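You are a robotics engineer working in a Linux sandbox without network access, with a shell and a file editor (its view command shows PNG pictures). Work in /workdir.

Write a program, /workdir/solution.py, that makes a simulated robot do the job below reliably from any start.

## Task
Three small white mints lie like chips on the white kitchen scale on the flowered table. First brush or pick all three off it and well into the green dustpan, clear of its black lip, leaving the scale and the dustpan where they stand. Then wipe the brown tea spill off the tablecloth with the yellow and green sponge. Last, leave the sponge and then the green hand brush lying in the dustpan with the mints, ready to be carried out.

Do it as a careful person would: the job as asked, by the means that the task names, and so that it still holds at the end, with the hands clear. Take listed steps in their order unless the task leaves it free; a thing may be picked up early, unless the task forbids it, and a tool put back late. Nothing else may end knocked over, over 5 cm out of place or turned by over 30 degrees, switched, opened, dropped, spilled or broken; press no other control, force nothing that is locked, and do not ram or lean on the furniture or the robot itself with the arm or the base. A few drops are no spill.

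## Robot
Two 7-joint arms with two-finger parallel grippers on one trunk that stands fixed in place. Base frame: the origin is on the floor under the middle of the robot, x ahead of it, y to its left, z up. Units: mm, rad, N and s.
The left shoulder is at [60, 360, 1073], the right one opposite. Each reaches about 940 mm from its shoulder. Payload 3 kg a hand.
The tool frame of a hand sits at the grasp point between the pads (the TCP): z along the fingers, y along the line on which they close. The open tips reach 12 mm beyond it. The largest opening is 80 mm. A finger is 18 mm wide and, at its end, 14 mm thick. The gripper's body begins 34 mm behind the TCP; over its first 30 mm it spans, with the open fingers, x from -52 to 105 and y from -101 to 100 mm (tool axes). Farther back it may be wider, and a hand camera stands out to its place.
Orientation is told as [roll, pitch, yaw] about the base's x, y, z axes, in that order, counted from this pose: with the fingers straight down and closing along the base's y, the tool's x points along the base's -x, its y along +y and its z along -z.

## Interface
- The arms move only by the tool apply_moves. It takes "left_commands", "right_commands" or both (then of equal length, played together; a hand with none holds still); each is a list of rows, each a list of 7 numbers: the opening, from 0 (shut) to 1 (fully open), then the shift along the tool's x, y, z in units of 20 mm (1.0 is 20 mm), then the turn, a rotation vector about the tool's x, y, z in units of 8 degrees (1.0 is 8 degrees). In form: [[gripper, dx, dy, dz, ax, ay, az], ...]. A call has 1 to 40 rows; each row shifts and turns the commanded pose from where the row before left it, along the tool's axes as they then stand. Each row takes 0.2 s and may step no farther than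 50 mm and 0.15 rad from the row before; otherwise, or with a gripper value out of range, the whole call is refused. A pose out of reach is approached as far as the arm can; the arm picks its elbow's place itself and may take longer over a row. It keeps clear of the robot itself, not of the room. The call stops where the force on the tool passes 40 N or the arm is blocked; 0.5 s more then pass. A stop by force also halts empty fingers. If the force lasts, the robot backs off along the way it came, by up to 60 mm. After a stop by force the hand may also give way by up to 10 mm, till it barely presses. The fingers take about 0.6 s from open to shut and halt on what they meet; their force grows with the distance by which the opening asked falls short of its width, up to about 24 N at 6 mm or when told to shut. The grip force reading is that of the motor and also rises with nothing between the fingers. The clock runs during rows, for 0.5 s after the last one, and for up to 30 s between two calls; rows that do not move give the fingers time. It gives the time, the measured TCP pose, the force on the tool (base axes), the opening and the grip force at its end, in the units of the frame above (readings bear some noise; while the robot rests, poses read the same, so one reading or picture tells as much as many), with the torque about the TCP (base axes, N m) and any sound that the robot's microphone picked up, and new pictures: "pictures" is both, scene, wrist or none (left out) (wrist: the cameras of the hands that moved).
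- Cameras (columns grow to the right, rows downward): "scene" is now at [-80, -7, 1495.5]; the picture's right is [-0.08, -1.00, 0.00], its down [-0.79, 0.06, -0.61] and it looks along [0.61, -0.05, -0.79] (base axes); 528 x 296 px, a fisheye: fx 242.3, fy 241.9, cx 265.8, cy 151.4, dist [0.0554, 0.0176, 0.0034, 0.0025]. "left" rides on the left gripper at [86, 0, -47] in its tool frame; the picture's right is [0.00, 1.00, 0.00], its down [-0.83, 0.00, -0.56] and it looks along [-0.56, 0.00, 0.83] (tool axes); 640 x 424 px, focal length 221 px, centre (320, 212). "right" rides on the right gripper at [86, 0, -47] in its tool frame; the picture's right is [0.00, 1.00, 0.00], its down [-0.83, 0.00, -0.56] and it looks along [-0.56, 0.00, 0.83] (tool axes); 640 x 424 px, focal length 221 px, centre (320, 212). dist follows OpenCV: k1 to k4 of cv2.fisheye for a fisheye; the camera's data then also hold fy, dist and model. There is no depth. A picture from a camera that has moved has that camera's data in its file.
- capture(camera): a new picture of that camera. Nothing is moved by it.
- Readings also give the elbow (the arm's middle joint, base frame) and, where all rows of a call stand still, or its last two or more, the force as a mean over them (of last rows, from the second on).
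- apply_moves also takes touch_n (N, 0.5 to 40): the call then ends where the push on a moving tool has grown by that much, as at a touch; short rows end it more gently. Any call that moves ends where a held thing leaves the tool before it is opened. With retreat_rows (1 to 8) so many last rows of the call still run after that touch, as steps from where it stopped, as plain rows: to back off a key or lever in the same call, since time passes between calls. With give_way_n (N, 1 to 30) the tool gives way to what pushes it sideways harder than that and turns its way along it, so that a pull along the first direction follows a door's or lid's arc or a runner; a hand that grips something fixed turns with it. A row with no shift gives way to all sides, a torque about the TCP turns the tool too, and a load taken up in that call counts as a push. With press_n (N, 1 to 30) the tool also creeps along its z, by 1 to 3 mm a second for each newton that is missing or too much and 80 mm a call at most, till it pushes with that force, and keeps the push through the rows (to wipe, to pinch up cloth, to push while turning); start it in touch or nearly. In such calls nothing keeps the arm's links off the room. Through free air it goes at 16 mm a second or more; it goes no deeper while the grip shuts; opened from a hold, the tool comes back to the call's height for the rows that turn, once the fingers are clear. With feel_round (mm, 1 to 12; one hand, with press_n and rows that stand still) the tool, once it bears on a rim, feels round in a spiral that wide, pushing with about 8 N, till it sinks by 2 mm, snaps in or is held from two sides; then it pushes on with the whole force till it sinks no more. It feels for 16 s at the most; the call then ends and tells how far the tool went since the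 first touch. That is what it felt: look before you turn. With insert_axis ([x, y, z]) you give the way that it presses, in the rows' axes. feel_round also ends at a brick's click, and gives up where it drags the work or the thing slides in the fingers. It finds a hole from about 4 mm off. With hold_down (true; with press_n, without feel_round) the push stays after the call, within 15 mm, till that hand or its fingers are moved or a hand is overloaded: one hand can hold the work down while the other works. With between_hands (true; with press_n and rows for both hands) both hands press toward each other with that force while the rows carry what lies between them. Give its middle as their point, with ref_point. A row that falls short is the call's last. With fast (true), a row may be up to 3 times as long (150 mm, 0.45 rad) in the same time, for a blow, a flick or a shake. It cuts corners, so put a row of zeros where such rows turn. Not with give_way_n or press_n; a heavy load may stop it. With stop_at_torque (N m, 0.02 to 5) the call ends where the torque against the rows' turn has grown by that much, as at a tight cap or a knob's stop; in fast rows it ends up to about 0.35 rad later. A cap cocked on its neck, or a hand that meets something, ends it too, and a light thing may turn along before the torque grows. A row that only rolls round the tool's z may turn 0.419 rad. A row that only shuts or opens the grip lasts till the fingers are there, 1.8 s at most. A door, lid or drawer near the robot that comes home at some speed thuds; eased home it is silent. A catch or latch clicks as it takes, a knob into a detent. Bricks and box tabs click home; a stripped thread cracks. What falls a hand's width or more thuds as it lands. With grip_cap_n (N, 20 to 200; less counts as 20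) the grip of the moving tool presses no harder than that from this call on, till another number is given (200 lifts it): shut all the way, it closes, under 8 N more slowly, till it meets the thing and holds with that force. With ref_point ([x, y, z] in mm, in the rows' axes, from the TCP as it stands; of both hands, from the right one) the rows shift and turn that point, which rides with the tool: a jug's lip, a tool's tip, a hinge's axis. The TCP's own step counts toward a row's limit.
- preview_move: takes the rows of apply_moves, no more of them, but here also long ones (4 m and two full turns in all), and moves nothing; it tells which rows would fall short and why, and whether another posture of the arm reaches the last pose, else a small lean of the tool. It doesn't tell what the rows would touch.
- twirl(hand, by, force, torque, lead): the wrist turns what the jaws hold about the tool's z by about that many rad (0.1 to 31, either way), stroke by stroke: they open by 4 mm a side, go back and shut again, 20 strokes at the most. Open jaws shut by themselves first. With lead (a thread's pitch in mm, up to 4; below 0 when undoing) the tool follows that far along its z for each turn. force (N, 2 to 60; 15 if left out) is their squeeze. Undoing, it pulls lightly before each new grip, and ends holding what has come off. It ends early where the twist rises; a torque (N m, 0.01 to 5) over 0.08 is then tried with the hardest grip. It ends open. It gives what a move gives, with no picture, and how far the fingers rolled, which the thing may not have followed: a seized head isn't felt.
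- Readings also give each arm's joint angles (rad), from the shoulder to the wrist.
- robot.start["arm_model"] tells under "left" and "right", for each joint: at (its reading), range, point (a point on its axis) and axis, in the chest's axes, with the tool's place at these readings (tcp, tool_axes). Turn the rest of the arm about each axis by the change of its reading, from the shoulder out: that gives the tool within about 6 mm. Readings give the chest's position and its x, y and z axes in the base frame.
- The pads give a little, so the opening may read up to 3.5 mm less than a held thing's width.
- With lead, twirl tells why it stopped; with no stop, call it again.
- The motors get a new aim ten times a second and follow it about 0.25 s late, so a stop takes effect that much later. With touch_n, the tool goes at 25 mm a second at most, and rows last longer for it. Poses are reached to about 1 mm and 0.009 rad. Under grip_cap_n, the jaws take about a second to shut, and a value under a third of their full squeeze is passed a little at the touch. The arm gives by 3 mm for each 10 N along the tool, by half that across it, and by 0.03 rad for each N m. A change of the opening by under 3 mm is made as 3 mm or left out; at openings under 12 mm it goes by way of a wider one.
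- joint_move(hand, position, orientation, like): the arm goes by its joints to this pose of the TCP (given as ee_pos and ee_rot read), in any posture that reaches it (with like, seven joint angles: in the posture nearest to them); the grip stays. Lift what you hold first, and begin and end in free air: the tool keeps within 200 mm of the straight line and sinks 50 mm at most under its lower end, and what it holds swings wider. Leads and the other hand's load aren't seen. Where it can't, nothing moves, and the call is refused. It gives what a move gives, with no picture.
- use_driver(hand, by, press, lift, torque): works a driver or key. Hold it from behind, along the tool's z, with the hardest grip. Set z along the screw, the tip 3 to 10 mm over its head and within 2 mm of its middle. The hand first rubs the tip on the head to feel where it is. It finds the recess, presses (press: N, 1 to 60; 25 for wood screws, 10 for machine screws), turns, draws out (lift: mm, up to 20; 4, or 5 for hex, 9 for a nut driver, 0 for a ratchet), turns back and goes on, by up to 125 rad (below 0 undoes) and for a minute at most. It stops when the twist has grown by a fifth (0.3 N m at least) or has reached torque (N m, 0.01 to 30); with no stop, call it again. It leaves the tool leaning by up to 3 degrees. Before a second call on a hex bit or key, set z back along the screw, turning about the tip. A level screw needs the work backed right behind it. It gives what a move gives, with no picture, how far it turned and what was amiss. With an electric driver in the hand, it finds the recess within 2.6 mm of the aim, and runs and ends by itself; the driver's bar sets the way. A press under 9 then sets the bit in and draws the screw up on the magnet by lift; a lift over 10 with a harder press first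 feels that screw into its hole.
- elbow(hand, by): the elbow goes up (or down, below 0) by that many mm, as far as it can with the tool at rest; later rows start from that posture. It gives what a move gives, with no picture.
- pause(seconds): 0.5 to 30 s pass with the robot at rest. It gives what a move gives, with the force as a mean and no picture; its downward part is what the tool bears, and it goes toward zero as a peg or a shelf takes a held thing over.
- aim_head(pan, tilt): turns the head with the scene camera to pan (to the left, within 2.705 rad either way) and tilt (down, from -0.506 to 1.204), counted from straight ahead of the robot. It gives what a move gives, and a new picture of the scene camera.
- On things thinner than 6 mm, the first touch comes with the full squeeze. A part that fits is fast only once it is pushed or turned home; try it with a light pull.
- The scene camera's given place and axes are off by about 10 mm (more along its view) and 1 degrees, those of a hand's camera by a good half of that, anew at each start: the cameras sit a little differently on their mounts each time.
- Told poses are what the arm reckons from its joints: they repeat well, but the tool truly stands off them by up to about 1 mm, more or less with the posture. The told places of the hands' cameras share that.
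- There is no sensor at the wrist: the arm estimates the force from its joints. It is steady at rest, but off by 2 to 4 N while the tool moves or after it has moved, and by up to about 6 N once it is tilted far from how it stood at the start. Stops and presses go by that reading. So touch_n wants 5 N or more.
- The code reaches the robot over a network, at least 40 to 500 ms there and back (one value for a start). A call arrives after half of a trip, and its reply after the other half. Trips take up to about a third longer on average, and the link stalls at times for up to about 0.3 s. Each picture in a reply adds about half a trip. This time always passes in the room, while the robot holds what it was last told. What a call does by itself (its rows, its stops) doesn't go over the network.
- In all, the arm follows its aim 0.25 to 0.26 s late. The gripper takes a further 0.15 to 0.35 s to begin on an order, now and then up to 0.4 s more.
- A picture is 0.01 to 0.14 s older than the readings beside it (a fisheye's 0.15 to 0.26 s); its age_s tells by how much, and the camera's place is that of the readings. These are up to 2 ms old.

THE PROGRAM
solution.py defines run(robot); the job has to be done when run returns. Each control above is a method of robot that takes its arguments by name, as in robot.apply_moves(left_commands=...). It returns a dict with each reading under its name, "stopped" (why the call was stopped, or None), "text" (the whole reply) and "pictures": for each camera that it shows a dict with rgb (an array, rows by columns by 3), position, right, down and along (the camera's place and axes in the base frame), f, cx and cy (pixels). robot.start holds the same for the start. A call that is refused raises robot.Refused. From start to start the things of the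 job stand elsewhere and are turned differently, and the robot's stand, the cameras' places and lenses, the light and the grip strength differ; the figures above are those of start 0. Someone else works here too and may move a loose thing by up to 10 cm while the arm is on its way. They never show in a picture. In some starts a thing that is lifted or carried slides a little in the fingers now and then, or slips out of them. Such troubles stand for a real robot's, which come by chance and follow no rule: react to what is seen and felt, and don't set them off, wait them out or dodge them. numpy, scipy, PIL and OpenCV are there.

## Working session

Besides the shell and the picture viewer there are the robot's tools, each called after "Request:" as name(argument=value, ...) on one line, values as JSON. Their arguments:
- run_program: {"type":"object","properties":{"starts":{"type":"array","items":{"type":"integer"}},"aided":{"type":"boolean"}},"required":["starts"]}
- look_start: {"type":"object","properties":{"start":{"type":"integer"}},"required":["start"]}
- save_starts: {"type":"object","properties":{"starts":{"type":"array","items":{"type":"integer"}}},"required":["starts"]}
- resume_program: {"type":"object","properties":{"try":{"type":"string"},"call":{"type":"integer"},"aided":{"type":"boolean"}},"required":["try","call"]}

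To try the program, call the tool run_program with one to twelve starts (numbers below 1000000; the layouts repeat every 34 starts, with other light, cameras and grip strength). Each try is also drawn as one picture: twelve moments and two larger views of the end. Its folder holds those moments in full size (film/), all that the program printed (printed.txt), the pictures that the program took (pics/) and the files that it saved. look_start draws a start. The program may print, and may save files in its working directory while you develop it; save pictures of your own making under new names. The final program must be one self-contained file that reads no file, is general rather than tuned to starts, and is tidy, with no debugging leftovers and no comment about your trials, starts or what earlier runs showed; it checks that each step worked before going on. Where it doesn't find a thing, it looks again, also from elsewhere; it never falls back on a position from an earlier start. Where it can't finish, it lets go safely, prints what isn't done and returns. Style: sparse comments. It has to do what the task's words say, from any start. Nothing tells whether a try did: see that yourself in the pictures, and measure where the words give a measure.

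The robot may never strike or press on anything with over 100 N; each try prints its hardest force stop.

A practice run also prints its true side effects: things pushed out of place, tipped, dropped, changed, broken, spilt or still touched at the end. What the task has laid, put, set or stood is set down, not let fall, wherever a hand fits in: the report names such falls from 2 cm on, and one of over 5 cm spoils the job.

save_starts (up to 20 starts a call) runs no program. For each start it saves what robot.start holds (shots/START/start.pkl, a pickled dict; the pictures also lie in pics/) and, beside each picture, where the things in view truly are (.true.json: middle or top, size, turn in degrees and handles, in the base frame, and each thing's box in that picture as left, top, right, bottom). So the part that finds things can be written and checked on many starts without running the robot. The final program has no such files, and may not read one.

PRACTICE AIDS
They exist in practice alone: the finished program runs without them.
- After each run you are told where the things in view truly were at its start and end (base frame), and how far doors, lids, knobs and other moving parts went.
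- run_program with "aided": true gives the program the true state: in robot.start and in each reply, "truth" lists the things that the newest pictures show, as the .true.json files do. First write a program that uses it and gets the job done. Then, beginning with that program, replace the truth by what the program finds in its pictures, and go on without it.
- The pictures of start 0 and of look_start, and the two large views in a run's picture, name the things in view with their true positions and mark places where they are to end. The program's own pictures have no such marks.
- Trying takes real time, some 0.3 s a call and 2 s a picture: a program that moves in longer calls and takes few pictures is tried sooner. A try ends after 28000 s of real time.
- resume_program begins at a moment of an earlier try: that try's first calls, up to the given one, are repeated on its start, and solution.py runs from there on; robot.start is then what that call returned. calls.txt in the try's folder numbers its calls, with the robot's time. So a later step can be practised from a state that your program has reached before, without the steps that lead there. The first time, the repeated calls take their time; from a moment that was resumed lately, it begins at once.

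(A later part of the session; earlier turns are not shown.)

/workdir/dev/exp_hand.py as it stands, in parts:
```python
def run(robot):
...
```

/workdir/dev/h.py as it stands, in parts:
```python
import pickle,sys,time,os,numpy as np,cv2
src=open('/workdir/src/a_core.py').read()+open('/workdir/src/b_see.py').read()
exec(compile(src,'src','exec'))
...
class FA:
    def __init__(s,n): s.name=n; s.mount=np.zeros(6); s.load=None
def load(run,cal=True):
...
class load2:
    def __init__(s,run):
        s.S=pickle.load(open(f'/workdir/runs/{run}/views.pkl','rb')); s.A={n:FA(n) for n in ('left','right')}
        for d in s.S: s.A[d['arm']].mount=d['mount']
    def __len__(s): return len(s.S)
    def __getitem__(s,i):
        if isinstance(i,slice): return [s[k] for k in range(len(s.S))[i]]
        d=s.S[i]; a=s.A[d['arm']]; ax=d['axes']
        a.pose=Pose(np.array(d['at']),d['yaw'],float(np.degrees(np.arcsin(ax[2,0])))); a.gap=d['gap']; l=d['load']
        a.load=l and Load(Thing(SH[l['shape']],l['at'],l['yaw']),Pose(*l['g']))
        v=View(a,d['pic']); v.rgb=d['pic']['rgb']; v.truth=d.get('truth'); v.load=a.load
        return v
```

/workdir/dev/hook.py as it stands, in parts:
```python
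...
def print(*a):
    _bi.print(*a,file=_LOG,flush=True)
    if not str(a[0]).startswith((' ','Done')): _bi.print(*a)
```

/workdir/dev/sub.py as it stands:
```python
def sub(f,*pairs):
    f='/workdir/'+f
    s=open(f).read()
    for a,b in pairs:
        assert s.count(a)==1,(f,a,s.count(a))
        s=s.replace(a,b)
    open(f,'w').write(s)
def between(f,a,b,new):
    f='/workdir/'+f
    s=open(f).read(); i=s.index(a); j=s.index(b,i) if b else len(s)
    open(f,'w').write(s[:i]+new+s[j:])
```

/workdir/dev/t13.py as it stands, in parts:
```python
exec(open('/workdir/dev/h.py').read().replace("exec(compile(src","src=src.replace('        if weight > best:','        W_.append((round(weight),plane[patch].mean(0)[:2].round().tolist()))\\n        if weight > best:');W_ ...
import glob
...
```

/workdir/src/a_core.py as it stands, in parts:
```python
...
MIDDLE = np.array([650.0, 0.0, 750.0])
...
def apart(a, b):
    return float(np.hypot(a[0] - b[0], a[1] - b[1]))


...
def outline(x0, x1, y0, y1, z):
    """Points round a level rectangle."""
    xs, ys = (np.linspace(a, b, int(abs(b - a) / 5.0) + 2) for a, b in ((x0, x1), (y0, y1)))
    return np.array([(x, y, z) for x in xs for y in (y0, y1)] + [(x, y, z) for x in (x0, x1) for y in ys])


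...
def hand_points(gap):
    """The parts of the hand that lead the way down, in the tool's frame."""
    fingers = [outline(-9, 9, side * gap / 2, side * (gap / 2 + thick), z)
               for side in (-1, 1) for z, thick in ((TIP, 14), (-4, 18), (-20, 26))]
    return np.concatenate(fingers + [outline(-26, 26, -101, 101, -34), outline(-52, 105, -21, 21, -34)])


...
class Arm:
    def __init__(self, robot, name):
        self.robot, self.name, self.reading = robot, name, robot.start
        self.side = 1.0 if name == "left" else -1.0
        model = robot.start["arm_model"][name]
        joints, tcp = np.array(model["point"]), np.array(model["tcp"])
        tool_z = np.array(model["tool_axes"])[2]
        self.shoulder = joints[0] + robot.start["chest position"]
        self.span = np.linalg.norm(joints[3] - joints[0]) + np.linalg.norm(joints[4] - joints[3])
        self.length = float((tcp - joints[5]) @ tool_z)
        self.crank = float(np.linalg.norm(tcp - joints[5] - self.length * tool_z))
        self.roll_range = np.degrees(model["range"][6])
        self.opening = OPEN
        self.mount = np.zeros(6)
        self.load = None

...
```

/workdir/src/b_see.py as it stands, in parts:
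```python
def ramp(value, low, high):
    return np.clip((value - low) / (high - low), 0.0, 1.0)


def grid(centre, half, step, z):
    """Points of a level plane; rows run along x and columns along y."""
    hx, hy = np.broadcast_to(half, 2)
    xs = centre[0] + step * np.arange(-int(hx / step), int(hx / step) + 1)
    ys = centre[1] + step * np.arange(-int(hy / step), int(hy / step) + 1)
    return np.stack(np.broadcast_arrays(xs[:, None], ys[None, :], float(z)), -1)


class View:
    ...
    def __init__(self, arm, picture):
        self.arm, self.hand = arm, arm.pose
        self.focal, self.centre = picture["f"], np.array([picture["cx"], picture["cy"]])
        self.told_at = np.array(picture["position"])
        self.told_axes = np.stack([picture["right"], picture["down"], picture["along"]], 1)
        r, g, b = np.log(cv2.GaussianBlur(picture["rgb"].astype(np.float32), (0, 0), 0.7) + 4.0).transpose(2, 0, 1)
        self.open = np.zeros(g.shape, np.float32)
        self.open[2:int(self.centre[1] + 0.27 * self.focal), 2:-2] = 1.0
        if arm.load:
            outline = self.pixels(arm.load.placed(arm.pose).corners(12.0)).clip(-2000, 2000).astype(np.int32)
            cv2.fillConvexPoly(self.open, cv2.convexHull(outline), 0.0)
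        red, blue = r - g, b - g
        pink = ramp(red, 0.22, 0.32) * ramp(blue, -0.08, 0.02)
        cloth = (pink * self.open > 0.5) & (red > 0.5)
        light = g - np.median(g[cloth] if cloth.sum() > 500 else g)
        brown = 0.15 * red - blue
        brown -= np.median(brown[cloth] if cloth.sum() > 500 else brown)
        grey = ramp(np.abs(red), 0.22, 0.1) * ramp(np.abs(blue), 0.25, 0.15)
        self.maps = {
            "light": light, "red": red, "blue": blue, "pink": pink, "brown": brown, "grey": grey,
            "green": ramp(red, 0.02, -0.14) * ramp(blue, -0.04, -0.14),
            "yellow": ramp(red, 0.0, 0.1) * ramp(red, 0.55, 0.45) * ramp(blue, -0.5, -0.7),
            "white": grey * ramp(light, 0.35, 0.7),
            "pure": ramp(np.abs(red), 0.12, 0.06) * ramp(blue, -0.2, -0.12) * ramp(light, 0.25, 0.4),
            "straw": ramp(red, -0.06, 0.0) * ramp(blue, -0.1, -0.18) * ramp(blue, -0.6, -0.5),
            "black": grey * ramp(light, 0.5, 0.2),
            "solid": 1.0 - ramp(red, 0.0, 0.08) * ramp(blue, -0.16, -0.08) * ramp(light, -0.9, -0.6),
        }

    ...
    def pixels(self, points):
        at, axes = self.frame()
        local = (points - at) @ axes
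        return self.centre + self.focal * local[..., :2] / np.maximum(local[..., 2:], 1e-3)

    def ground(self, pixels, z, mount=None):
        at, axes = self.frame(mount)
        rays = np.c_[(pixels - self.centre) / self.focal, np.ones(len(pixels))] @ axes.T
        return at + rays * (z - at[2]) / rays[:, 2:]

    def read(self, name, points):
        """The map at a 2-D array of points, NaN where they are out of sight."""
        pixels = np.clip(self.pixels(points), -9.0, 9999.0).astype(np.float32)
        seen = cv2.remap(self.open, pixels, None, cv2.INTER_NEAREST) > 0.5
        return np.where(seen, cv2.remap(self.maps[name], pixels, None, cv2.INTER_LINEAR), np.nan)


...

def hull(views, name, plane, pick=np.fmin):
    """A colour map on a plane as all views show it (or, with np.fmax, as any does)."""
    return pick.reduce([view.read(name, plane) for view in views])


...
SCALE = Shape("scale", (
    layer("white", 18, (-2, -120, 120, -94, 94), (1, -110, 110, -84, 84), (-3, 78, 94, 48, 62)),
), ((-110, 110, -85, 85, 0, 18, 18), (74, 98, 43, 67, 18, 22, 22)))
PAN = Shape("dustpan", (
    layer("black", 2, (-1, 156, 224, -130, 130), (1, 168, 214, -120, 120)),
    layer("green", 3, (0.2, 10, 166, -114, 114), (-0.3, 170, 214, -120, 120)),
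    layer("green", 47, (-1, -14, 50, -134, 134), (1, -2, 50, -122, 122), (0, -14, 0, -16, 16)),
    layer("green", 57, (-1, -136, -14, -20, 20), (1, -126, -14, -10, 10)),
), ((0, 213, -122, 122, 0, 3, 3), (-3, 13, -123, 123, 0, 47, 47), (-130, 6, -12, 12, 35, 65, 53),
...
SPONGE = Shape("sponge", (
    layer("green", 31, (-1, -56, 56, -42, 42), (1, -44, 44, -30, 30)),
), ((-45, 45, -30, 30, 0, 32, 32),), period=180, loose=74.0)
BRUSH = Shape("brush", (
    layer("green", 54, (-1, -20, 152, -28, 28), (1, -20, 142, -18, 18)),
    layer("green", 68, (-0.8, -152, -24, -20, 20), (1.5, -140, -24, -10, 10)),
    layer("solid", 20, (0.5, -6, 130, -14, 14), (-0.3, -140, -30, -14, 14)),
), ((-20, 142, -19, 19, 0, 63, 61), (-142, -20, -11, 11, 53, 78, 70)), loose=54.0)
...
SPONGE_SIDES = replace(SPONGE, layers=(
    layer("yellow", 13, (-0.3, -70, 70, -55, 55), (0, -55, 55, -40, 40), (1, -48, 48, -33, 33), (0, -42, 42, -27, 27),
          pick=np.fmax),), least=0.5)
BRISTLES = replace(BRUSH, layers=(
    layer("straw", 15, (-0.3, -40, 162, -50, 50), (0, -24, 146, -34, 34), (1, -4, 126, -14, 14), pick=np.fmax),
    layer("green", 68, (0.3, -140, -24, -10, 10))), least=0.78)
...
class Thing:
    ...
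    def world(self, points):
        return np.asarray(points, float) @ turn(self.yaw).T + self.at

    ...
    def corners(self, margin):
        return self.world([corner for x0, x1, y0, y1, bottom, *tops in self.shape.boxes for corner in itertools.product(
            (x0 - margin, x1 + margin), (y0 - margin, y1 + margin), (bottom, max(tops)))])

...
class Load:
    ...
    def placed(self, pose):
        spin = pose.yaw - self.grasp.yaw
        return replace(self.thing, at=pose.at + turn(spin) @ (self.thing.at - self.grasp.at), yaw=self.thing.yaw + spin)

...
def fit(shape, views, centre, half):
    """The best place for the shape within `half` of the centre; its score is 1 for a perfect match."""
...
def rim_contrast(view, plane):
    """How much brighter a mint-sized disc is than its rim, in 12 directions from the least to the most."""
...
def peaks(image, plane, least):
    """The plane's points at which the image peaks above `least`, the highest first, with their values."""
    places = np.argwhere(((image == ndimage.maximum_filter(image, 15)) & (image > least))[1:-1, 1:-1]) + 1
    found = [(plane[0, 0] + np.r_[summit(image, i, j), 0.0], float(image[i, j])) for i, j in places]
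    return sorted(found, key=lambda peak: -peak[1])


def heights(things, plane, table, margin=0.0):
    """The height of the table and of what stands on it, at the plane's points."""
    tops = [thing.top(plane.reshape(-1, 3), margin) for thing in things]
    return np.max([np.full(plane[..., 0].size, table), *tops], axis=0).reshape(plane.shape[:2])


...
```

View /workdir/dev/m.png

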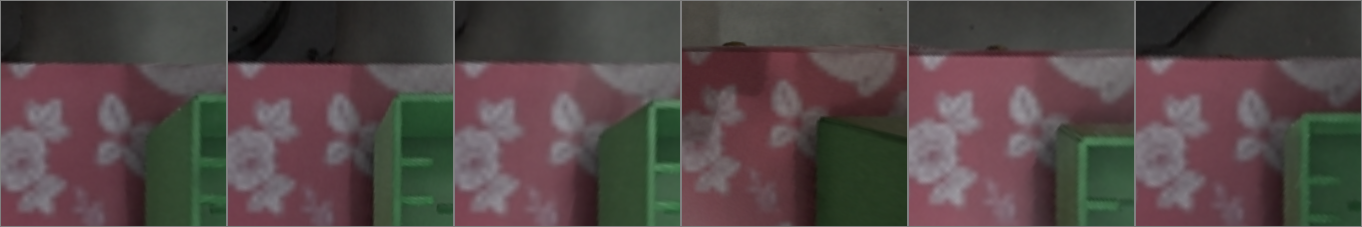

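```bash
cd /workdir; python - <<'E'
import glob,re,collections,numpy as np
for f in sorted(glob.glob('runs/016*/exp.txt')):
    s=''
    for l in open(f).read().splitlines():
        w=l.split(); r=re.search(r'\(\[(.*?)\], (\d+)\)',l)
        if w[8]=='0.0': s+='   M'
        elif 'SLIP' in l: s+='   S'
        elif r: s+=' %3.0f'%(float(r.group(1).split(',')[2])-(float(w[6])-771))
        else: s+='   ?'
    print(f[9:16],s)
E
```

```text
start11    0  -0   1   1  -0   S   0  -1  -0  -0   1   2  -0   2   S
start35    0  -0   0   2   S   2  -0  -0   S   1   4   3   0  -0   0  -1   2   2   0  -0   0   0
start41   -0   0   2  -1  -0   0   3  -1   1  -0   0  -0   2  -0   3   0   2   0  -0   2   S  -1
start68   -0   2  -0  -0   0   S  -0  -0  -0  -0   3   0   4   0   3   1  -0  -0   3  -0   0   S
start69   -1   S   0   0   0   S   4  -0   1   0   0   0   1   S   1   1  -0  -0   1  -0   S   3
start70   -1   0   S  -0  -0  -0  -0   0   2  -0  -0  -0   2   3   9   1   2   1   0   M   0   0
start71    1   M  -0   3  -0   1   0  -0  -0   0   0   2   3   0   2  -0   0   0  -0   0   0   1
start72    0   0  -0  -1  -0  -1  -0   M   0  -0  -0   0   0  -0  -0   0  -0   0   0  -0   0  -0
start73    0  -0   0   S   1  -0   0  -0  -0   0   0  -1   1   0  -0   0   1   ?   1   0   0  -0
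start74   -0  -0  -1   M   1  -0   0   0  -0   1  -1  -0   0  -0   0   0  -0   0  -0  -0  -0   0
start75   -0   2   1   ?   4   2   2  -0  -0  -0  -0   S  -0  -1  -0   0   0   0   0   S   3   0
start77    0   0   ?  -0   1   0   3  -0  -1   0   0   1   0  -0   0   0   1   2  -0   0   2   3
```

```bash
cd /workdir; cat > dev/t23.py <<'E'
import sys,glob,re; sys.path.insert(0,'dev')
from h import *
from multiprocessing import Pool
def one(run):
    V=load2(run[5:]); R={'left':[],'right':[]}
    for i in range(len(V)):
        v=V[i]; cl=(v.maps['pink']*v.open>0.5)&(v.maps['red']>0.5)
        wh=(v.maps['white']*v.open>0.9)
        R[V.S[i]['arm']].append([np.median(v.maps[n][cl]) for n in ('red','blue')]+[cl.sum()])
    s=run[5:]
    for a in R:
        r=np.array(R[a]); s+='  %s red %.2f±%.3f(%.2f..%.2f) blue %.2f±%.3f n>%d'%(a[0],np.median(r[:,0]),r[:,0].std(),r[:,0].min(),r[:,0].max(),np.median(r[:,1]),r[:,1].std(),r[:,2].min())
    return s
with Pool(4) as p: print(*p.map(one,sorted(glob.glob('runs/01[45]*'))),sep='\n')
E
nproc; python dev/t23.py
```

```text
2
014_start34  l red 0.59±0.015(0.56..0.59) blue 0.13±0.004 n>7796  r red 0.61±0.011(0.59..0.62) blue 0.11±0.012 n>15721
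014_start35  l red 0.56±0.019(0.54..0.62) blue 0.10±0.005 n>9562  r red 0.61±0.025(0.57..0.64) blue 0.13±0.017 n>10473
014_start36  l red 0.54±0.014(0.52..0.57) blue 0.14±0.006 n>1642  r red 0.59±0.016(0.56..0.61) blue 0.10±0.009 n>19032
014_start37  l red 0.58±0.015(0.57..0.60) blue 0.14±0.002 n>14006  r red 0.60±0.015(0.57..0.61) blue 0.13±0.007 n>19393
014_start38  l red 0.58±0.022(0.56..0.65) blue 0.12±0.004 n>10140  r red 0.59±0.025(0.53..0.63) blue 0.12±0.011 n>4305
014_start39  l red 0.56±0.017(0.54..0.60) blue 0.17±0.003 n>5552  r red 0.64±0.029(0.58..0.68) blue 0.12±0.009 n>9844
014_start40  l red 0.60±0.015(0.59..0.63) blue 0.08±0.003 n>13630  r red 0.63±0.012(0.60..0.65) blue 0.08±0.007 n>21810
014_start41  l red 0.62±0.030(0.57..0.66) blue 0.09±0.009 n>8418  r red 0.54±0.011(0.52..0.56) blue 0.17±0.014 n>2181
015_start35  l red 0.56±0.016(0.53..0.59) blue 0.10±0.007 n>3151  r red 0.63±0.024(0.57..0.64) blue 0.13±0.017 n>10489
015_start41  l red 0.62±0.028(0.56..0.67) blue 0.09±0.008 n>14819  r red 0.55±0.012(0.52..0.56) blue 0.17±0.008 n>11754
015_start42  l red 0.64±0.032(0.57..0.68) blue 0.08±0.008 n>12023  r red 0.61±0.018(0.57..0.63) blue 0.07±0.006 n>21586
015_start43  l red 0.54±0.014(0.51..0.57) blue 0.20±0.003 n>972  r red 0.58±0.017(0.55..0.61) blue 0.13±0.008 n>6415
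015_start44  l red 0.57±0.016(0.53..0.59) blue 0.13±0.004 n>4733  r red 0.57±0.012(0.55..0.58) blue 0.17±0.010 n>5396
015_start45  l red 0.59±0.022(0.56..0.63) blue 0.08±0.009 n>9336  r red 0.59±0.022(0.54..0.60) blue 0.06±0.013 n>5993
015_start46  l red 0.58±0.021(0.54..0.63) blue 0.12±0.005 n>4816  r red 0.56±0.017(0.52..0.57) blue 0.15±0.004 n>8983
015_start47  l red 0.62±0.028(0.56..0.65) blue 0.07±0.006 n>8448  r red 0.60±0.029(0.54..0.62) blue 0.10±0.010 n>12494
015_start48  l red 0.56±0.014(0.52..0.58) blue 0.13±0.005 n>2596  r red 0.58±0.017(0.55..0.60) blue 0.15±0.006 n>6149
015_start49  l red 0.63±0.030(0.56..0.67) blue 0.08±0.011 n>9202  r red 0.62±0.025(0.56..0.64) blue 0.09±0.010 n>16799
015_start50  l red 0.62±0.028(0.56..0.66) blue 0.09±0.008 n>9487  r red 0.59±0.018(0.55..0.61) blue 0.09±0.005 n>20456
015_start51  l red 0.59±0.021(0.55..0.63) blue 0.10±0.007 n>7764  r red 0.64±0.025(0.58..0.66) blue 0.11±0.009 n>14977
```

```bash
cd /workdir; cat > dev/t23.py <<'E'
import sys,glob,re,warnings; sys.path.insert(0,'dev'); warnings.simplefilter('ignore')
from h import *
from multiprocessing import Pool
def one(run):
    V=load2(run[5:]); out=[]
    S=[t for d in V.S for t in (d['truth'] or []) if t['name']=='kitchen scale'][0]['centre']
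    P=grid((S[0]-20,S[1]),(60,60),4,768)
    for i in range(len(V)):
        v=V[i]; red,blue=v.maps['red'],v.maps['blue']; o=v.open>0.5
        cl=(red>0.35)&(red<0.9)&(blue>-0.05)&o
        w=[np.nanmedian(v.read(n,P)) if np.isfinite(v.read(n,P)).mean()>0.7 and i<8 else np.nan for n in ('red','blue')]
        out.append([V.S[i]['arm']=='left',*w,*np.percentile(red[cl],(50,75,90)),np.median(blue[cl&(red>np.median(red[cl]))]),cl.sum()])
    out=np.array(out,float)
    for a in (0,1):
        m=out[:,0]==a; out[m,1:3]=np.nanmedian(out[m,1:3],0)
    return out
with Pool(2) as p: A=np.vstack(p.map(one,sorted(glob.glob('runs/01[45]*'))))
A=A[np.isfinite(A[:,1])]
print(len(A),'white red',A[:,1].mean(),A[:,1].std(),A[:,1].min(),A[:,1].max(),'blue',A[:,2].mean(),A[:,2].std(),A[:,2].min(),A[:,2].max())
for k,n in ((3,1),(4,1),(5,1),(6,2)):
    d=A[:,k]-A[:,n]; print(k,np.round([A[:,k].mean(),d.mean(),d.std(),*np.percentile(d,(0,1,99,100))],3))
print(A[:,7].min())
E
python dev/t23.py
```

```text
684 white red 0.0004963957403693892 0.039583665261673416 -0.07045475393533707 0.07025019079446793 blue -0.018622502907211975 0.027728546966025083 -0.07369834184646606 0.045472003519535065
3 [0.548 0.547 0.039 0.408 0.442 0.615 0.626]
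4 [0.599 0.598 0.031 0.496 0.512 0.648 0.669]
5 [0.634 0.633 0.025 0.539 0.564 0.678 0.717]
6 [0.119 0.138 0.013 0.088 0.102 0.163 0.18 ]
10614.0
```

```bash
cd /workdir; python - <<'E'
import sys; sys.path.insert(0,'dev')
from sub import *
sub('src/a_core.py',
('''        self.mount = np.zeros(6)
''','''        self.mount, self.cast = np.zeros(6), np.zeros(2)
'''),
('''    return np.concatenate(fingers + [outline(-26, 26, -101, 101, -34), outline(-52, 105, -21, 21, -34)])
''','''    body = [outline(-19, 19, -92, 92, -34), outline(-23, 23, -102, 102, -41),
            outline(-53, 0, -35, 35, -44), outline(0, 105, -21, 21, -48)]
    return np.concatenate(fingers + body)
'''))
between('src/b_see.py','        r, g, b = np.log(','        pink = ramp(','''        self.logs = np.log(cv2.GaussianBlur(picture["rgb"].astype(np.float32), (0, 0), 0.7) + 4.0)
        self.open = np.zeros(self.logs.shape[:2], np.float32)
        self.open[2:int(self.centre[1] + 0.27 * self.focal), 2:-2] = 1.0
        if arm.load:
            hidden = self.pixels(arm.load.placed(arm.pose).corners(12.0)).clip(-2000, 2000).astype(np.int32)
            cv2.fillConvexPoly(self.open, cv2.convexHull(hidden), 0.0)
        self.maps = self.develop()

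    def develop(self):
        r, g, b = self.logs.transpose(2, 0, 1)
        red, blue = np.stack([r - g, b - g]) - np.float32(self.arm.cast)[:, None, None]
''')
sub('src/b_see.py',('        self.maps = {\n','        return {\n'),
('''def hull(views''','''def balance(arms, views, scale):
    """Take the cameras' colour casts from the white scale."""
    top = scale.world(grid((0.0, 0.0), (70.0, 60.0), 4.0, 18.0))
    for arm in arms:
        tints = np.array([[view.read(name, top) for view in views if view.arm is arm] for name in ("red", "blue")])
        if np.isfinite(tints[0]).sum() > 100:
            arm.cast += np.nanmedian(tints.reshape(2, -1), axis=1) - (0.0, -0.02)
    for view in views:
        view.maps = view.develop()


def hull(views'''))
sub('dev/h.py',('s.load=None','s.load=None; s.cast=np.zeros(2)'),
('''s.A[d['arm']].mount=d['mount']
''','''s.A[d['arm']].mount=d['mount']
        s.T={}
        for d in s.S[:11]:
            for t in d['truth'] or []: s.T.setdefault(t['name'],t)
        s.scale=Thing(SCALE,np.array([*s.T['kitchen scale']['centre'][:2],750.]),0.)
        s.pan=Thing(PAN,np.array([s.T['dustpan']['centre'][0],s.T['dustpan']['centre'][1]-42,750.]),90.)
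        if bal: balance(list(s.A.values()),s[:8],s.scale)
'''),('def __init__(s,run):','def __init__(s,run,bal=True):'))
E
cat > dev/t24.py <<'E'
import sys,glob,re,warnings; sys.path.insert(0,'dev'); warnings.simplefilter('ignore')
from h import *
from multiprocessing import Pool
def one(run):
    s=run[5:].ljust(12)
    for bal in (0,1):
        V=load2(run[5:],bal); vs=V[:8]
        s+=' |'+' '.join('%.2f'%fit(sh,vs,MIDDLE,(280.,460.)).score for sh in (SCALE,PAN,SPONGE,BRUSH))
        idx=[i for i in range(len(V)) if abs(np.degrees(np.arcsin(V.S[i]['axes'][2,0]))+10)<2.5 and abs(V.S[i]['at'][2]-930)<4]
        m=V.pan.world((100,0,0))
        for k in (0,4):
            if len(idx)>=k+4: vs=[V[i] for i in idx[k:k+4]]; s+='  '+' '.join('%.2f'%fit(sh,vs,m,140.).score for sh in (SPONGE_SIDES,BRISTLES))
    return s+' '+str([a.cast.round(2).tolist() for a in V.A.values()])
with Pool(2) as p: print(*p.map(one,sorted(glob.glob(sys.argv[1]))),sep='\n')
E
python dev/t24.py 'runs/015*'
```

```text
015_start35  |0.93 0.87 0.89 0.89  0.52 0.40  0.51 0.88 |0.93 0.88 0.89 0.89  0.68 0.39  0.57 0.95 [[-0.03, -0.02], [0.03, 0.01]]
015_start41  |0.90 0.86 0.92 0.89  0.82 0.77  0.58 0.95 |0.92 0.87 0.91 0.90  0.73 0.79  0.57 0.95 [[0.04, -0.01], [-0.06, 0.04]]
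015_start42  |0.93 0.88 0.90 0.90  0.82 0.42  0.53 0.95 |0.92 0.89 0.89 0.86  0.77 0.39  0.50 0.88 [[0.07, -0.03], [0.01, -0.04]]
015_start43  |0.92 0.87 0.92 0.68  0.22 0.38 |0.92 0.89 0.92 0.80  0.69 0.43 [[-0.07, 0.07], [-0.01, 0.02]]
015_start44  |0.93 0.89 0.90 0.91  0.69 0.38  0.50 0.86 |0.94 0.89 0.90 0.91  0.78 0.39  0.55 0.92 [[-0.02, 0.02], [-0.03, 0.04]]
015_start45  |0.94 0.91 0.90 0.86  0.74 0.40  0.53 0.93 |0.94 0.91 0.90 0.86  0.69 0.39  0.52 0.93 [[0.01, -0.02], [-0.0, -0.05]]
015_start46  |0.91 0.87 0.89 0.88  0.79 0.94  0.55 0.94 |0.92 0.87 0.90 0.88  0.78 0.94  0.55 0.93 [[0.01, 0.0], [-0.05, 0.02]]
015_start47  |0.93 0.90 0.90 0.91  0.74 0.44  0.59 0.92 |0.93 0.91 0.89 0.89  0.65 0.43  0.53 0.92 [[0.05, -0.04], [0.0, -0.01]]
015_start48  |0.93 0.88 0.86 0.85  0.60 0.40  0.42 0.83 |0.93 0.89 0.86 0.87  0.74 0.41  0.50 0.94 [[-0.03, 0.01], [-0.02, 0.03]]
015_start49  |0.93 0.87 0.91 0.91  0.84 0.43  0.57 0.94 |0.93 0.88 0.89 0.90  0.68 0.42  0.55 0.95 [[0.05, -0.02], [0.03, -0.03]]
015_start50  |0.92 0.87 0.88 0.91  0.86 0.43  0.57 0.95 |0.92 0.88 0.87 0.91  0.80 0.43  0.56 0.96 [[0.04, -0.01], [-0.0, -0.02]]
015_start51  |0.94 0.89 0.94 0.90  0.73 0.38  0.50 0.96 |0.94 0.89 0.93 0.90  0.66 0.38  0.49 0.95 [[0.02, -0.0], [0.03, -0.01]]
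```

```bash
cd /workdir; python - <<'E'
import sys; sys.path.insert(0,'dev')
from sub import *
sub('src/b_see.py',('''ramp(red, 0.0, 0.1) * ramp(red, 0.55, 0.45) * ramp(blue, -0.5, -0.7)''','''ramp(red, -0.1, 0.0) * ramp(red, 0.55, 0.45) * ramp(blue, -0.4, -0.55)'''))
E
cat > dev/t25.py <<'E'
# colour statistics of mint candidates on the cloth
import sys,glob,re,warnings; sys.path.insert(0,'dev'); warnings.simplefilter('ignore')
from h import *
from multiprocessing import Pool
def groups(V):
    I=[i for i,d in enumerate(V.S) if abs(d['at'][2]-920.5)<2.5 and not d['load']]
    G=[]; k=0
    while k+2<len(I):
        if I[k+2]-I[k]==2: G.append(I[k:k+3]); k+=3
        else: k+=1
    return G
def one(run):
    V=load2(run[5:]); out=[]
    for g in groups(V):
        vs=[V[i] for i in g]; T=[t for v in vs for t in v.truth]
        c=np.mean([v.ground(v.centre[None]+(0,-25),750.)[0] for v in vs],0)
        th=[V.scale,V.pan]
        for t in T:
            if t['name']=='hand brush': b=Thing(BRUSH,np.array([*t['centre'][:2],750.]),t['yaw'])
        M=[t for t in T if t['name']=='mint']
        plane=grid(c,150.,1.,756.)
        free=heights(th,plane,750.)<751
        rc=[rim_contrast(v,plane)[:4].mean(0) for v in vs]
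        F={n:[cv2.blur(np.nan_to_num(v.read(n,plane),nan=0.5 if n=='red' else 0),(5,5)) for v in vs] for n in ('red','blue','light','grey')}
        sc=np.sort([r*g_ for r,g_ in zip(rc,F['grey'])],0)[-2]*free
        for at,s in peaks(sc,plane,0.05):
            i,j=np.rint(at-plane[0,0])[:2].astype(int)
            m=[t for t in M if apart(t['centre'],at)<5]
            if m and m[0]['centre'][2]>760: continue
            out.append((run[5:],g[0],bool(m),m[0]['tilt'] if m else 0,at[:2].round().tolist(),s,[[r[i,j]]+[F[n][k][i,j] for n in ('red','blue','light')] for k,r in enumerate(rc)]))
    return out
if __name__=='__main__':
    with Pool(2) as p: A=sum(p.map(one,sorted(glob.glob('runs/01[345]*'))),[])
    pickle.dump(A,open('dev/cands.pkl','wb')); print(len(A),sum(a[2] for a in A))
E
time python dev/t25.py; python dev/t24.py 'runs/015*' | cut -d'|' -f1,3
```

```text
2351 404
015_start35  |0.93 0.88 0.89 0.89  0.93 0.39  0.72 0.95 [[-0.03, -0.02], [0.03, 0.01]]
015_start41  |0.92 0.87 0.91 0.90  0.92 0.79  0.59 0.95 [[0.04, -0.01], [-0.06, 0.04]]
015_start42  |0.92 0.89 0.89 0.86  0.90 0.39  0.57 0.88 [[0.07, -0.03], [0.01, -0.04]]
015_start43  |0.92 0.89 0.92 0.80  0.89 0.43 [[-0.07, 0.07], [-0.01, 0.02]]
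015_start44  |0.94 0.89 0.90 0.91  0.92 0.39  0.62 0.92 [[-0.02, 0.02], [-0.03, 0.04]]
015_start45  |0.94 0.91 0.90 0.86  0.88 0.39  0.56 0.93 [[0.01, -0.02], [-0.0, -0.05]]
015_start46  |0.92 0.87 0.90 0.88  0.91 0.94  0.59 0.93 [[0.01, 0.0], [-0.05, 0.02]]
015_start47  |0.93 0.91 0.89 0.89  0.84 0.43  0.66 0.92 [[0.05, -0.04], [0.0, -0.01]]
015_start48  |0.93 0.89 0.86 0.87  0.91 0.41  0.61 0.94 [[-0.03, 0.01], [-0.02, 0.03]]
015_start49  |0.93 0.88 0.89 0.90  0.92 0.42  0.58 0.95 [[0.05, -0.02], [0.03, -0.03]]
015_start50  |0.92 0.88 0.87 0.91  0.94 0.43  0.60 0.96 [[0.04, -0.01], [-0.0, -0.02]]
015_start51  |0.94 0.89 0.93 0.90  0.87 0.38  0.58 0.95 [[0.02, -0.0], [0.03, -0.01]]
real	0m13.992s
user	0m26.154s
sys	0m1.208s
```

```bash
cd /workdir && ls && ls dev runs | head -100 && cat build.sh && wc -l src/*.py && cat src/a_core.py
```

```text
build.sh
dev
pics
runs
shots
solution.py
src
start0
dev:
base.py
cal0.py
cal1.py
cands.pkl
e1.py
e2.py
e3.py
e4.py
e5.py
e6.py
e7.py
exp_hand.py
exp_slip.py
fp.npy
gaps.py
h.py
hook.py
inject.py
m.png
m2.png
mont.py
moves.py
shotm.py
sub.py
summ.py
t1.py
t10.py
t11.py
t12.py
t13.py
t14.py
t15.py
t16.py
t17.py
t18.py
t19.py
t2.py
t20.py
t21.py
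t22.py
t23.py
t24.py
t25.py
t3.py
t4.py
t5.py
t6.py
t7.py
t8.py
t9.py
tp.npy
vm.py
wire.py
x_left.pkl
x_right.pkl

runs:
002_start5
003_start0
004_start0
005_start0
006_start1
006_start10
006_start11
006_start12
006_start13
006_start16
006_start34
006_start4
006_start5
006_start6
007_start0
007_start13
007_start5
008_start1
008_start12
008_start13
008_start2
008_start3
008_start4
008_start5
008_start6
008_start8
008_start9
009_start10
009_start11
009_start14
009_start15
009_start16
009_start17
009_start18
009_start19
009_start2
009_start35
009_start7
009_start8
010_start11
010_start18
010_start2
#!/bin/bash
cd /workdir
{ cat src/a_core.py; cat src/b_see.py; echo; cat src/c_job.py; for f in "$@"; do cat $f; done; } > solution.py
python -c "import ast;ast.parse(open('/workdir/solution.py').read())" && wc -l solution.py
  201 src/a_core.py
  370 src/b_see.py
  472 src/c_job.py
 1043 total
"""Put three mints in the dustpan, wipe up the tea, then leave the sponge and the brush in the pan.

Lengths are in mm and angles in degrees. Both hand cameras are first calibrated on the cloth's
pattern. The things are then found by fitting their shapes to colour maps, and every hand pose is
chosen by its clearance from those shapes.
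"""
import functools
import itertools
from dataclasses import dataclass, replace

import cv2
import numpy as np
from scipy import ndimage
from scipy.optimize import least_squares, minimize
from scipy.spatial.transform import Rotation

OPEN = 80.0
TIP = 12.0
DOWN = np.diag([-1.0, 1.0, -1.0])
CAMERA = np.array([86.0, 0.0, -47.0])
UP = np.array([0.0, 0.0, 1.0])
MIDDLE = np.array([650.0, 0.0, 750.0])


class GiveUp(Exception):
    """A step cannot be finished."""


class Setback(Exception):
    """An attempt went wrong; it is worth looking and trying again."""


def wrap(angle):
    return (angle + 180.0) % 360.0 - 180.0


def turn(yaw):
    c, s = np.cos(np.radians(yaw)), np.sin(np.radians(yaw))
    return np.array([[c, -s, 0.0], [s, c, 0.0], [0.0, 0.0, 1.0]])


def heading(v):
    return float(np.degrees(np.arctan2(v[1], v[0])))


def apart(a, b):
    return float(np.hypot(a[0] - b[0], a[1] - b[1]))


@functools.cache
def outline(x0, x1, y0, y1, z):
    """Points round a level rectangle."""
    xs, ys = (np.linspace(a, b, int(abs(b - a) / 5.0) + 2) for a, b in ((x0, x1), (y0, y1)))
    return np.array([(x, y, z) for x in xs for y in (y0, y1)] + [(x, y, z) for x in (x0, x1) for y in ys])


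@functools.cache
def hand_points(gap):
    """The parts of the hand that lead the way down, in the tool's frame."""
    fingers = [outline(-9, 9, side * gap / 2, side * (gap / 2 + thick), z)
               for side in (-1, 1) for z, thick in ((TIP, 14), (-4, 18), (-20, 26))]
    body = [outline(-19, 19, -92, 92, -34), outline(-23, 23, -102, 102, -41),
            outline(-53, 0, -35, 35, -44), outline(0, 105, -21, 21, -48)]
    return np.concatenate(fingers + body)


@dataclass(frozen=True)
class Pose:
    """A hand pose. The yaw is not wrapped; a positive pitch raises the hand's camera."""
    at: np.ndarray
    yaw: float
    pitch: float = 0.0

    @property
    def axes(self):
        c, s = np.cos(np.radians(self.pitch)), np.sin(np.radians(self.pitch))
        return turn(self.yaw) @ DOWN @ np.array([[c, 0.0, s], [0.0, 1.0, 0.0], [-s, 0.0, c]])

    def world(self, points):
        return points @ self.axes.T + self.at

    def local(self, points):
        return (points - self.at) @ self.axes

    def level(self, z):
        return replace(self, at=np.array([self.at[0], self.at[1], z]))

    def raised(self, dz):
        return self.level(self.at[2] + dz)

    def toward(self, other, t):
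        return Pose(self.at + t * (other.at - self.at), self.yaw + t * (other.yaw - self.yaw),
                    self.pitch + t * (other.pitch - self.pitch))


class Arm:
    def __init__(self, robot, name):
        self.robot, self.name, self.reading = robot, name, robot.start
        self.side = 1.0 if name == "left" else -1.0
        model = robot.start["arm_model"][name]
        joints, tcp = np.array(model["point"]), np.array(model["tcp"])
        tool_z = np.array(model["tool_axes"])[2]
        self.shoulder = joints[0] + robot.start["chest position"]
        self.span = np.linalg.norm(joints[3] - joints[0]) + np.linalg.norm(joints[4] - joints[3])
        self.length = float((tcp - joints[5]) @ tool_z)
        self.crank = float(np.linalg.norm(tcp - joints[5] - self.length * tool_z))
        self.roll_range = np.degrees(model["range"][6])
        self.opening = OPEN
        self.mount, self.cast = np.zeros(6), np.zeros(2)
        self.load = None

    def read(self, key):
        return self.reading[f"{self.name}_{key}"]

    @property
    def gap(self):
        return self.read("finger_gap")

    @property
    def axes(self):
        return Rotation.from_euler("xyz", self.read("ee_rot")).as_matrix() @ DOWN

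    @property
    def pose(self):
        at, axes = np.array(self.read("ee_pos")), self.axes
        by_joint = self.bearing(at) + self.side * np.degrees(self.read("joint angles")[6])
        yaw = by_joint + wrap(heading(axes[:, 1]) - 90.0 - by_joint)
        return Pose(at, yaw, float(np.degrees(np.arcsin(axes[2, 0]))))

    @property
    def still(self):
        return [self.opening / OPEN] + [0.0] * 6

    def bearing(self, point):
        return heading(point - self.shoulder)

    def slack(self, pose):
        """What is left of the arm's reach (mm) or of its wrist's roll (degrees), whichever is less."""
        axes = pose.axes
        to_flange = pose.at - self.length * axes[:, 2] - self.shoulder
        x, y, z = to_flange @ axes
        reach = self.span - np.hypot(np.hypot(x, y) - self.crank, z)
        rough = self.side * (pose.yaw - heading(to_flange))
        roll = rough + wrap(self.side * heading((-x, -y)) - rough)
        return min(reach, roll - self.roll_range[0], self.roll_range[1] - roll)

    def rows(self, path, step):
        rows, last, axes = [], self.pose, self.axes
        at = last.at
        for goal in path:
            swing = np.hypot(goal.yaw - last.yaw, goal.pitch - last.pitch)
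            count = int(max(np.linalg.norm(goal.at - last.at) / step, swing / 7.0)) + 1
            for k in range(1, count + 1):
                pose = last.toward(goal, k / count)
                spin = Rotation.from_matrix(axes.T @ pose.axes).as_rotvec(degrees=True)
                shift = (pose.at - at) @ axes
                rows.append([float(v) for v in (self.opening / OPEN, *shift / 20.0, *spin / 8.0)])
                at, axes = pose.at, pose.axes
            rows.append(self.still)
            last = goal
        return rows + [self.still]

    def send(self, rows, **options):
        for first in range(0, len(rows), 40):
            commands = {f"{self.name}_commands": rows[first:first + 40]}
            self.reading = self.robot.apply_moves(**commands, **options)
            if self.reading["stopped"]:
                break
        return self.reading["stopped"]

    def move(self, *path, step=40.0, **options):
        """Follow the path; returns why the arm stopped, or None."""
        return self.send(self.rows(path, step), **options)

    def arrived(self, goal, within=5.0):
        pose = self.pose
        return np.linalg.norm(pose.at - goal.at) < within and abs(pose.yaw - goal.yaw) < within

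    def grip(self, opening, force=20.0):
        self.opening = opening
        self.send([self.still], grip_cap_n=force)

    def holding(self):
        soft = self.load.thing.shape.name == "sponge"
        return self.read("grip_force") > 2.0 if soft else self.gap > 2.5

    def look(self):
        return View(self, self.robot.capture(camera=self.name)["pictures"][self.name])

    def viewpoint(self, target, yaw, pitch, height):
        """A reachable pose at this height, turned much as asked, that shows the target clear of the fingers."""
        asked = Pose(np.zeros(3), yaw, pitch)
        farthest = Pose(np.zeros(3), self.bearing(target), -15.0)
        for t in np.linspace(0.0, 1.0, 11):
            pose = asked.toward(farthest, t).level(height)
            camera = pose.world(CAMERA)
            ahead = np.tan(np.radians((8.0 if self.load else 22.0) - pose.pitch)) * (camera[2] - target[2])
            pose = replace(pose, at=target - camera - turn(pose.yaw) @ (ahead, 0.0, 0.0)).level(height)
            if self.slack(pose) > 15.0:
                break
        return pose
```

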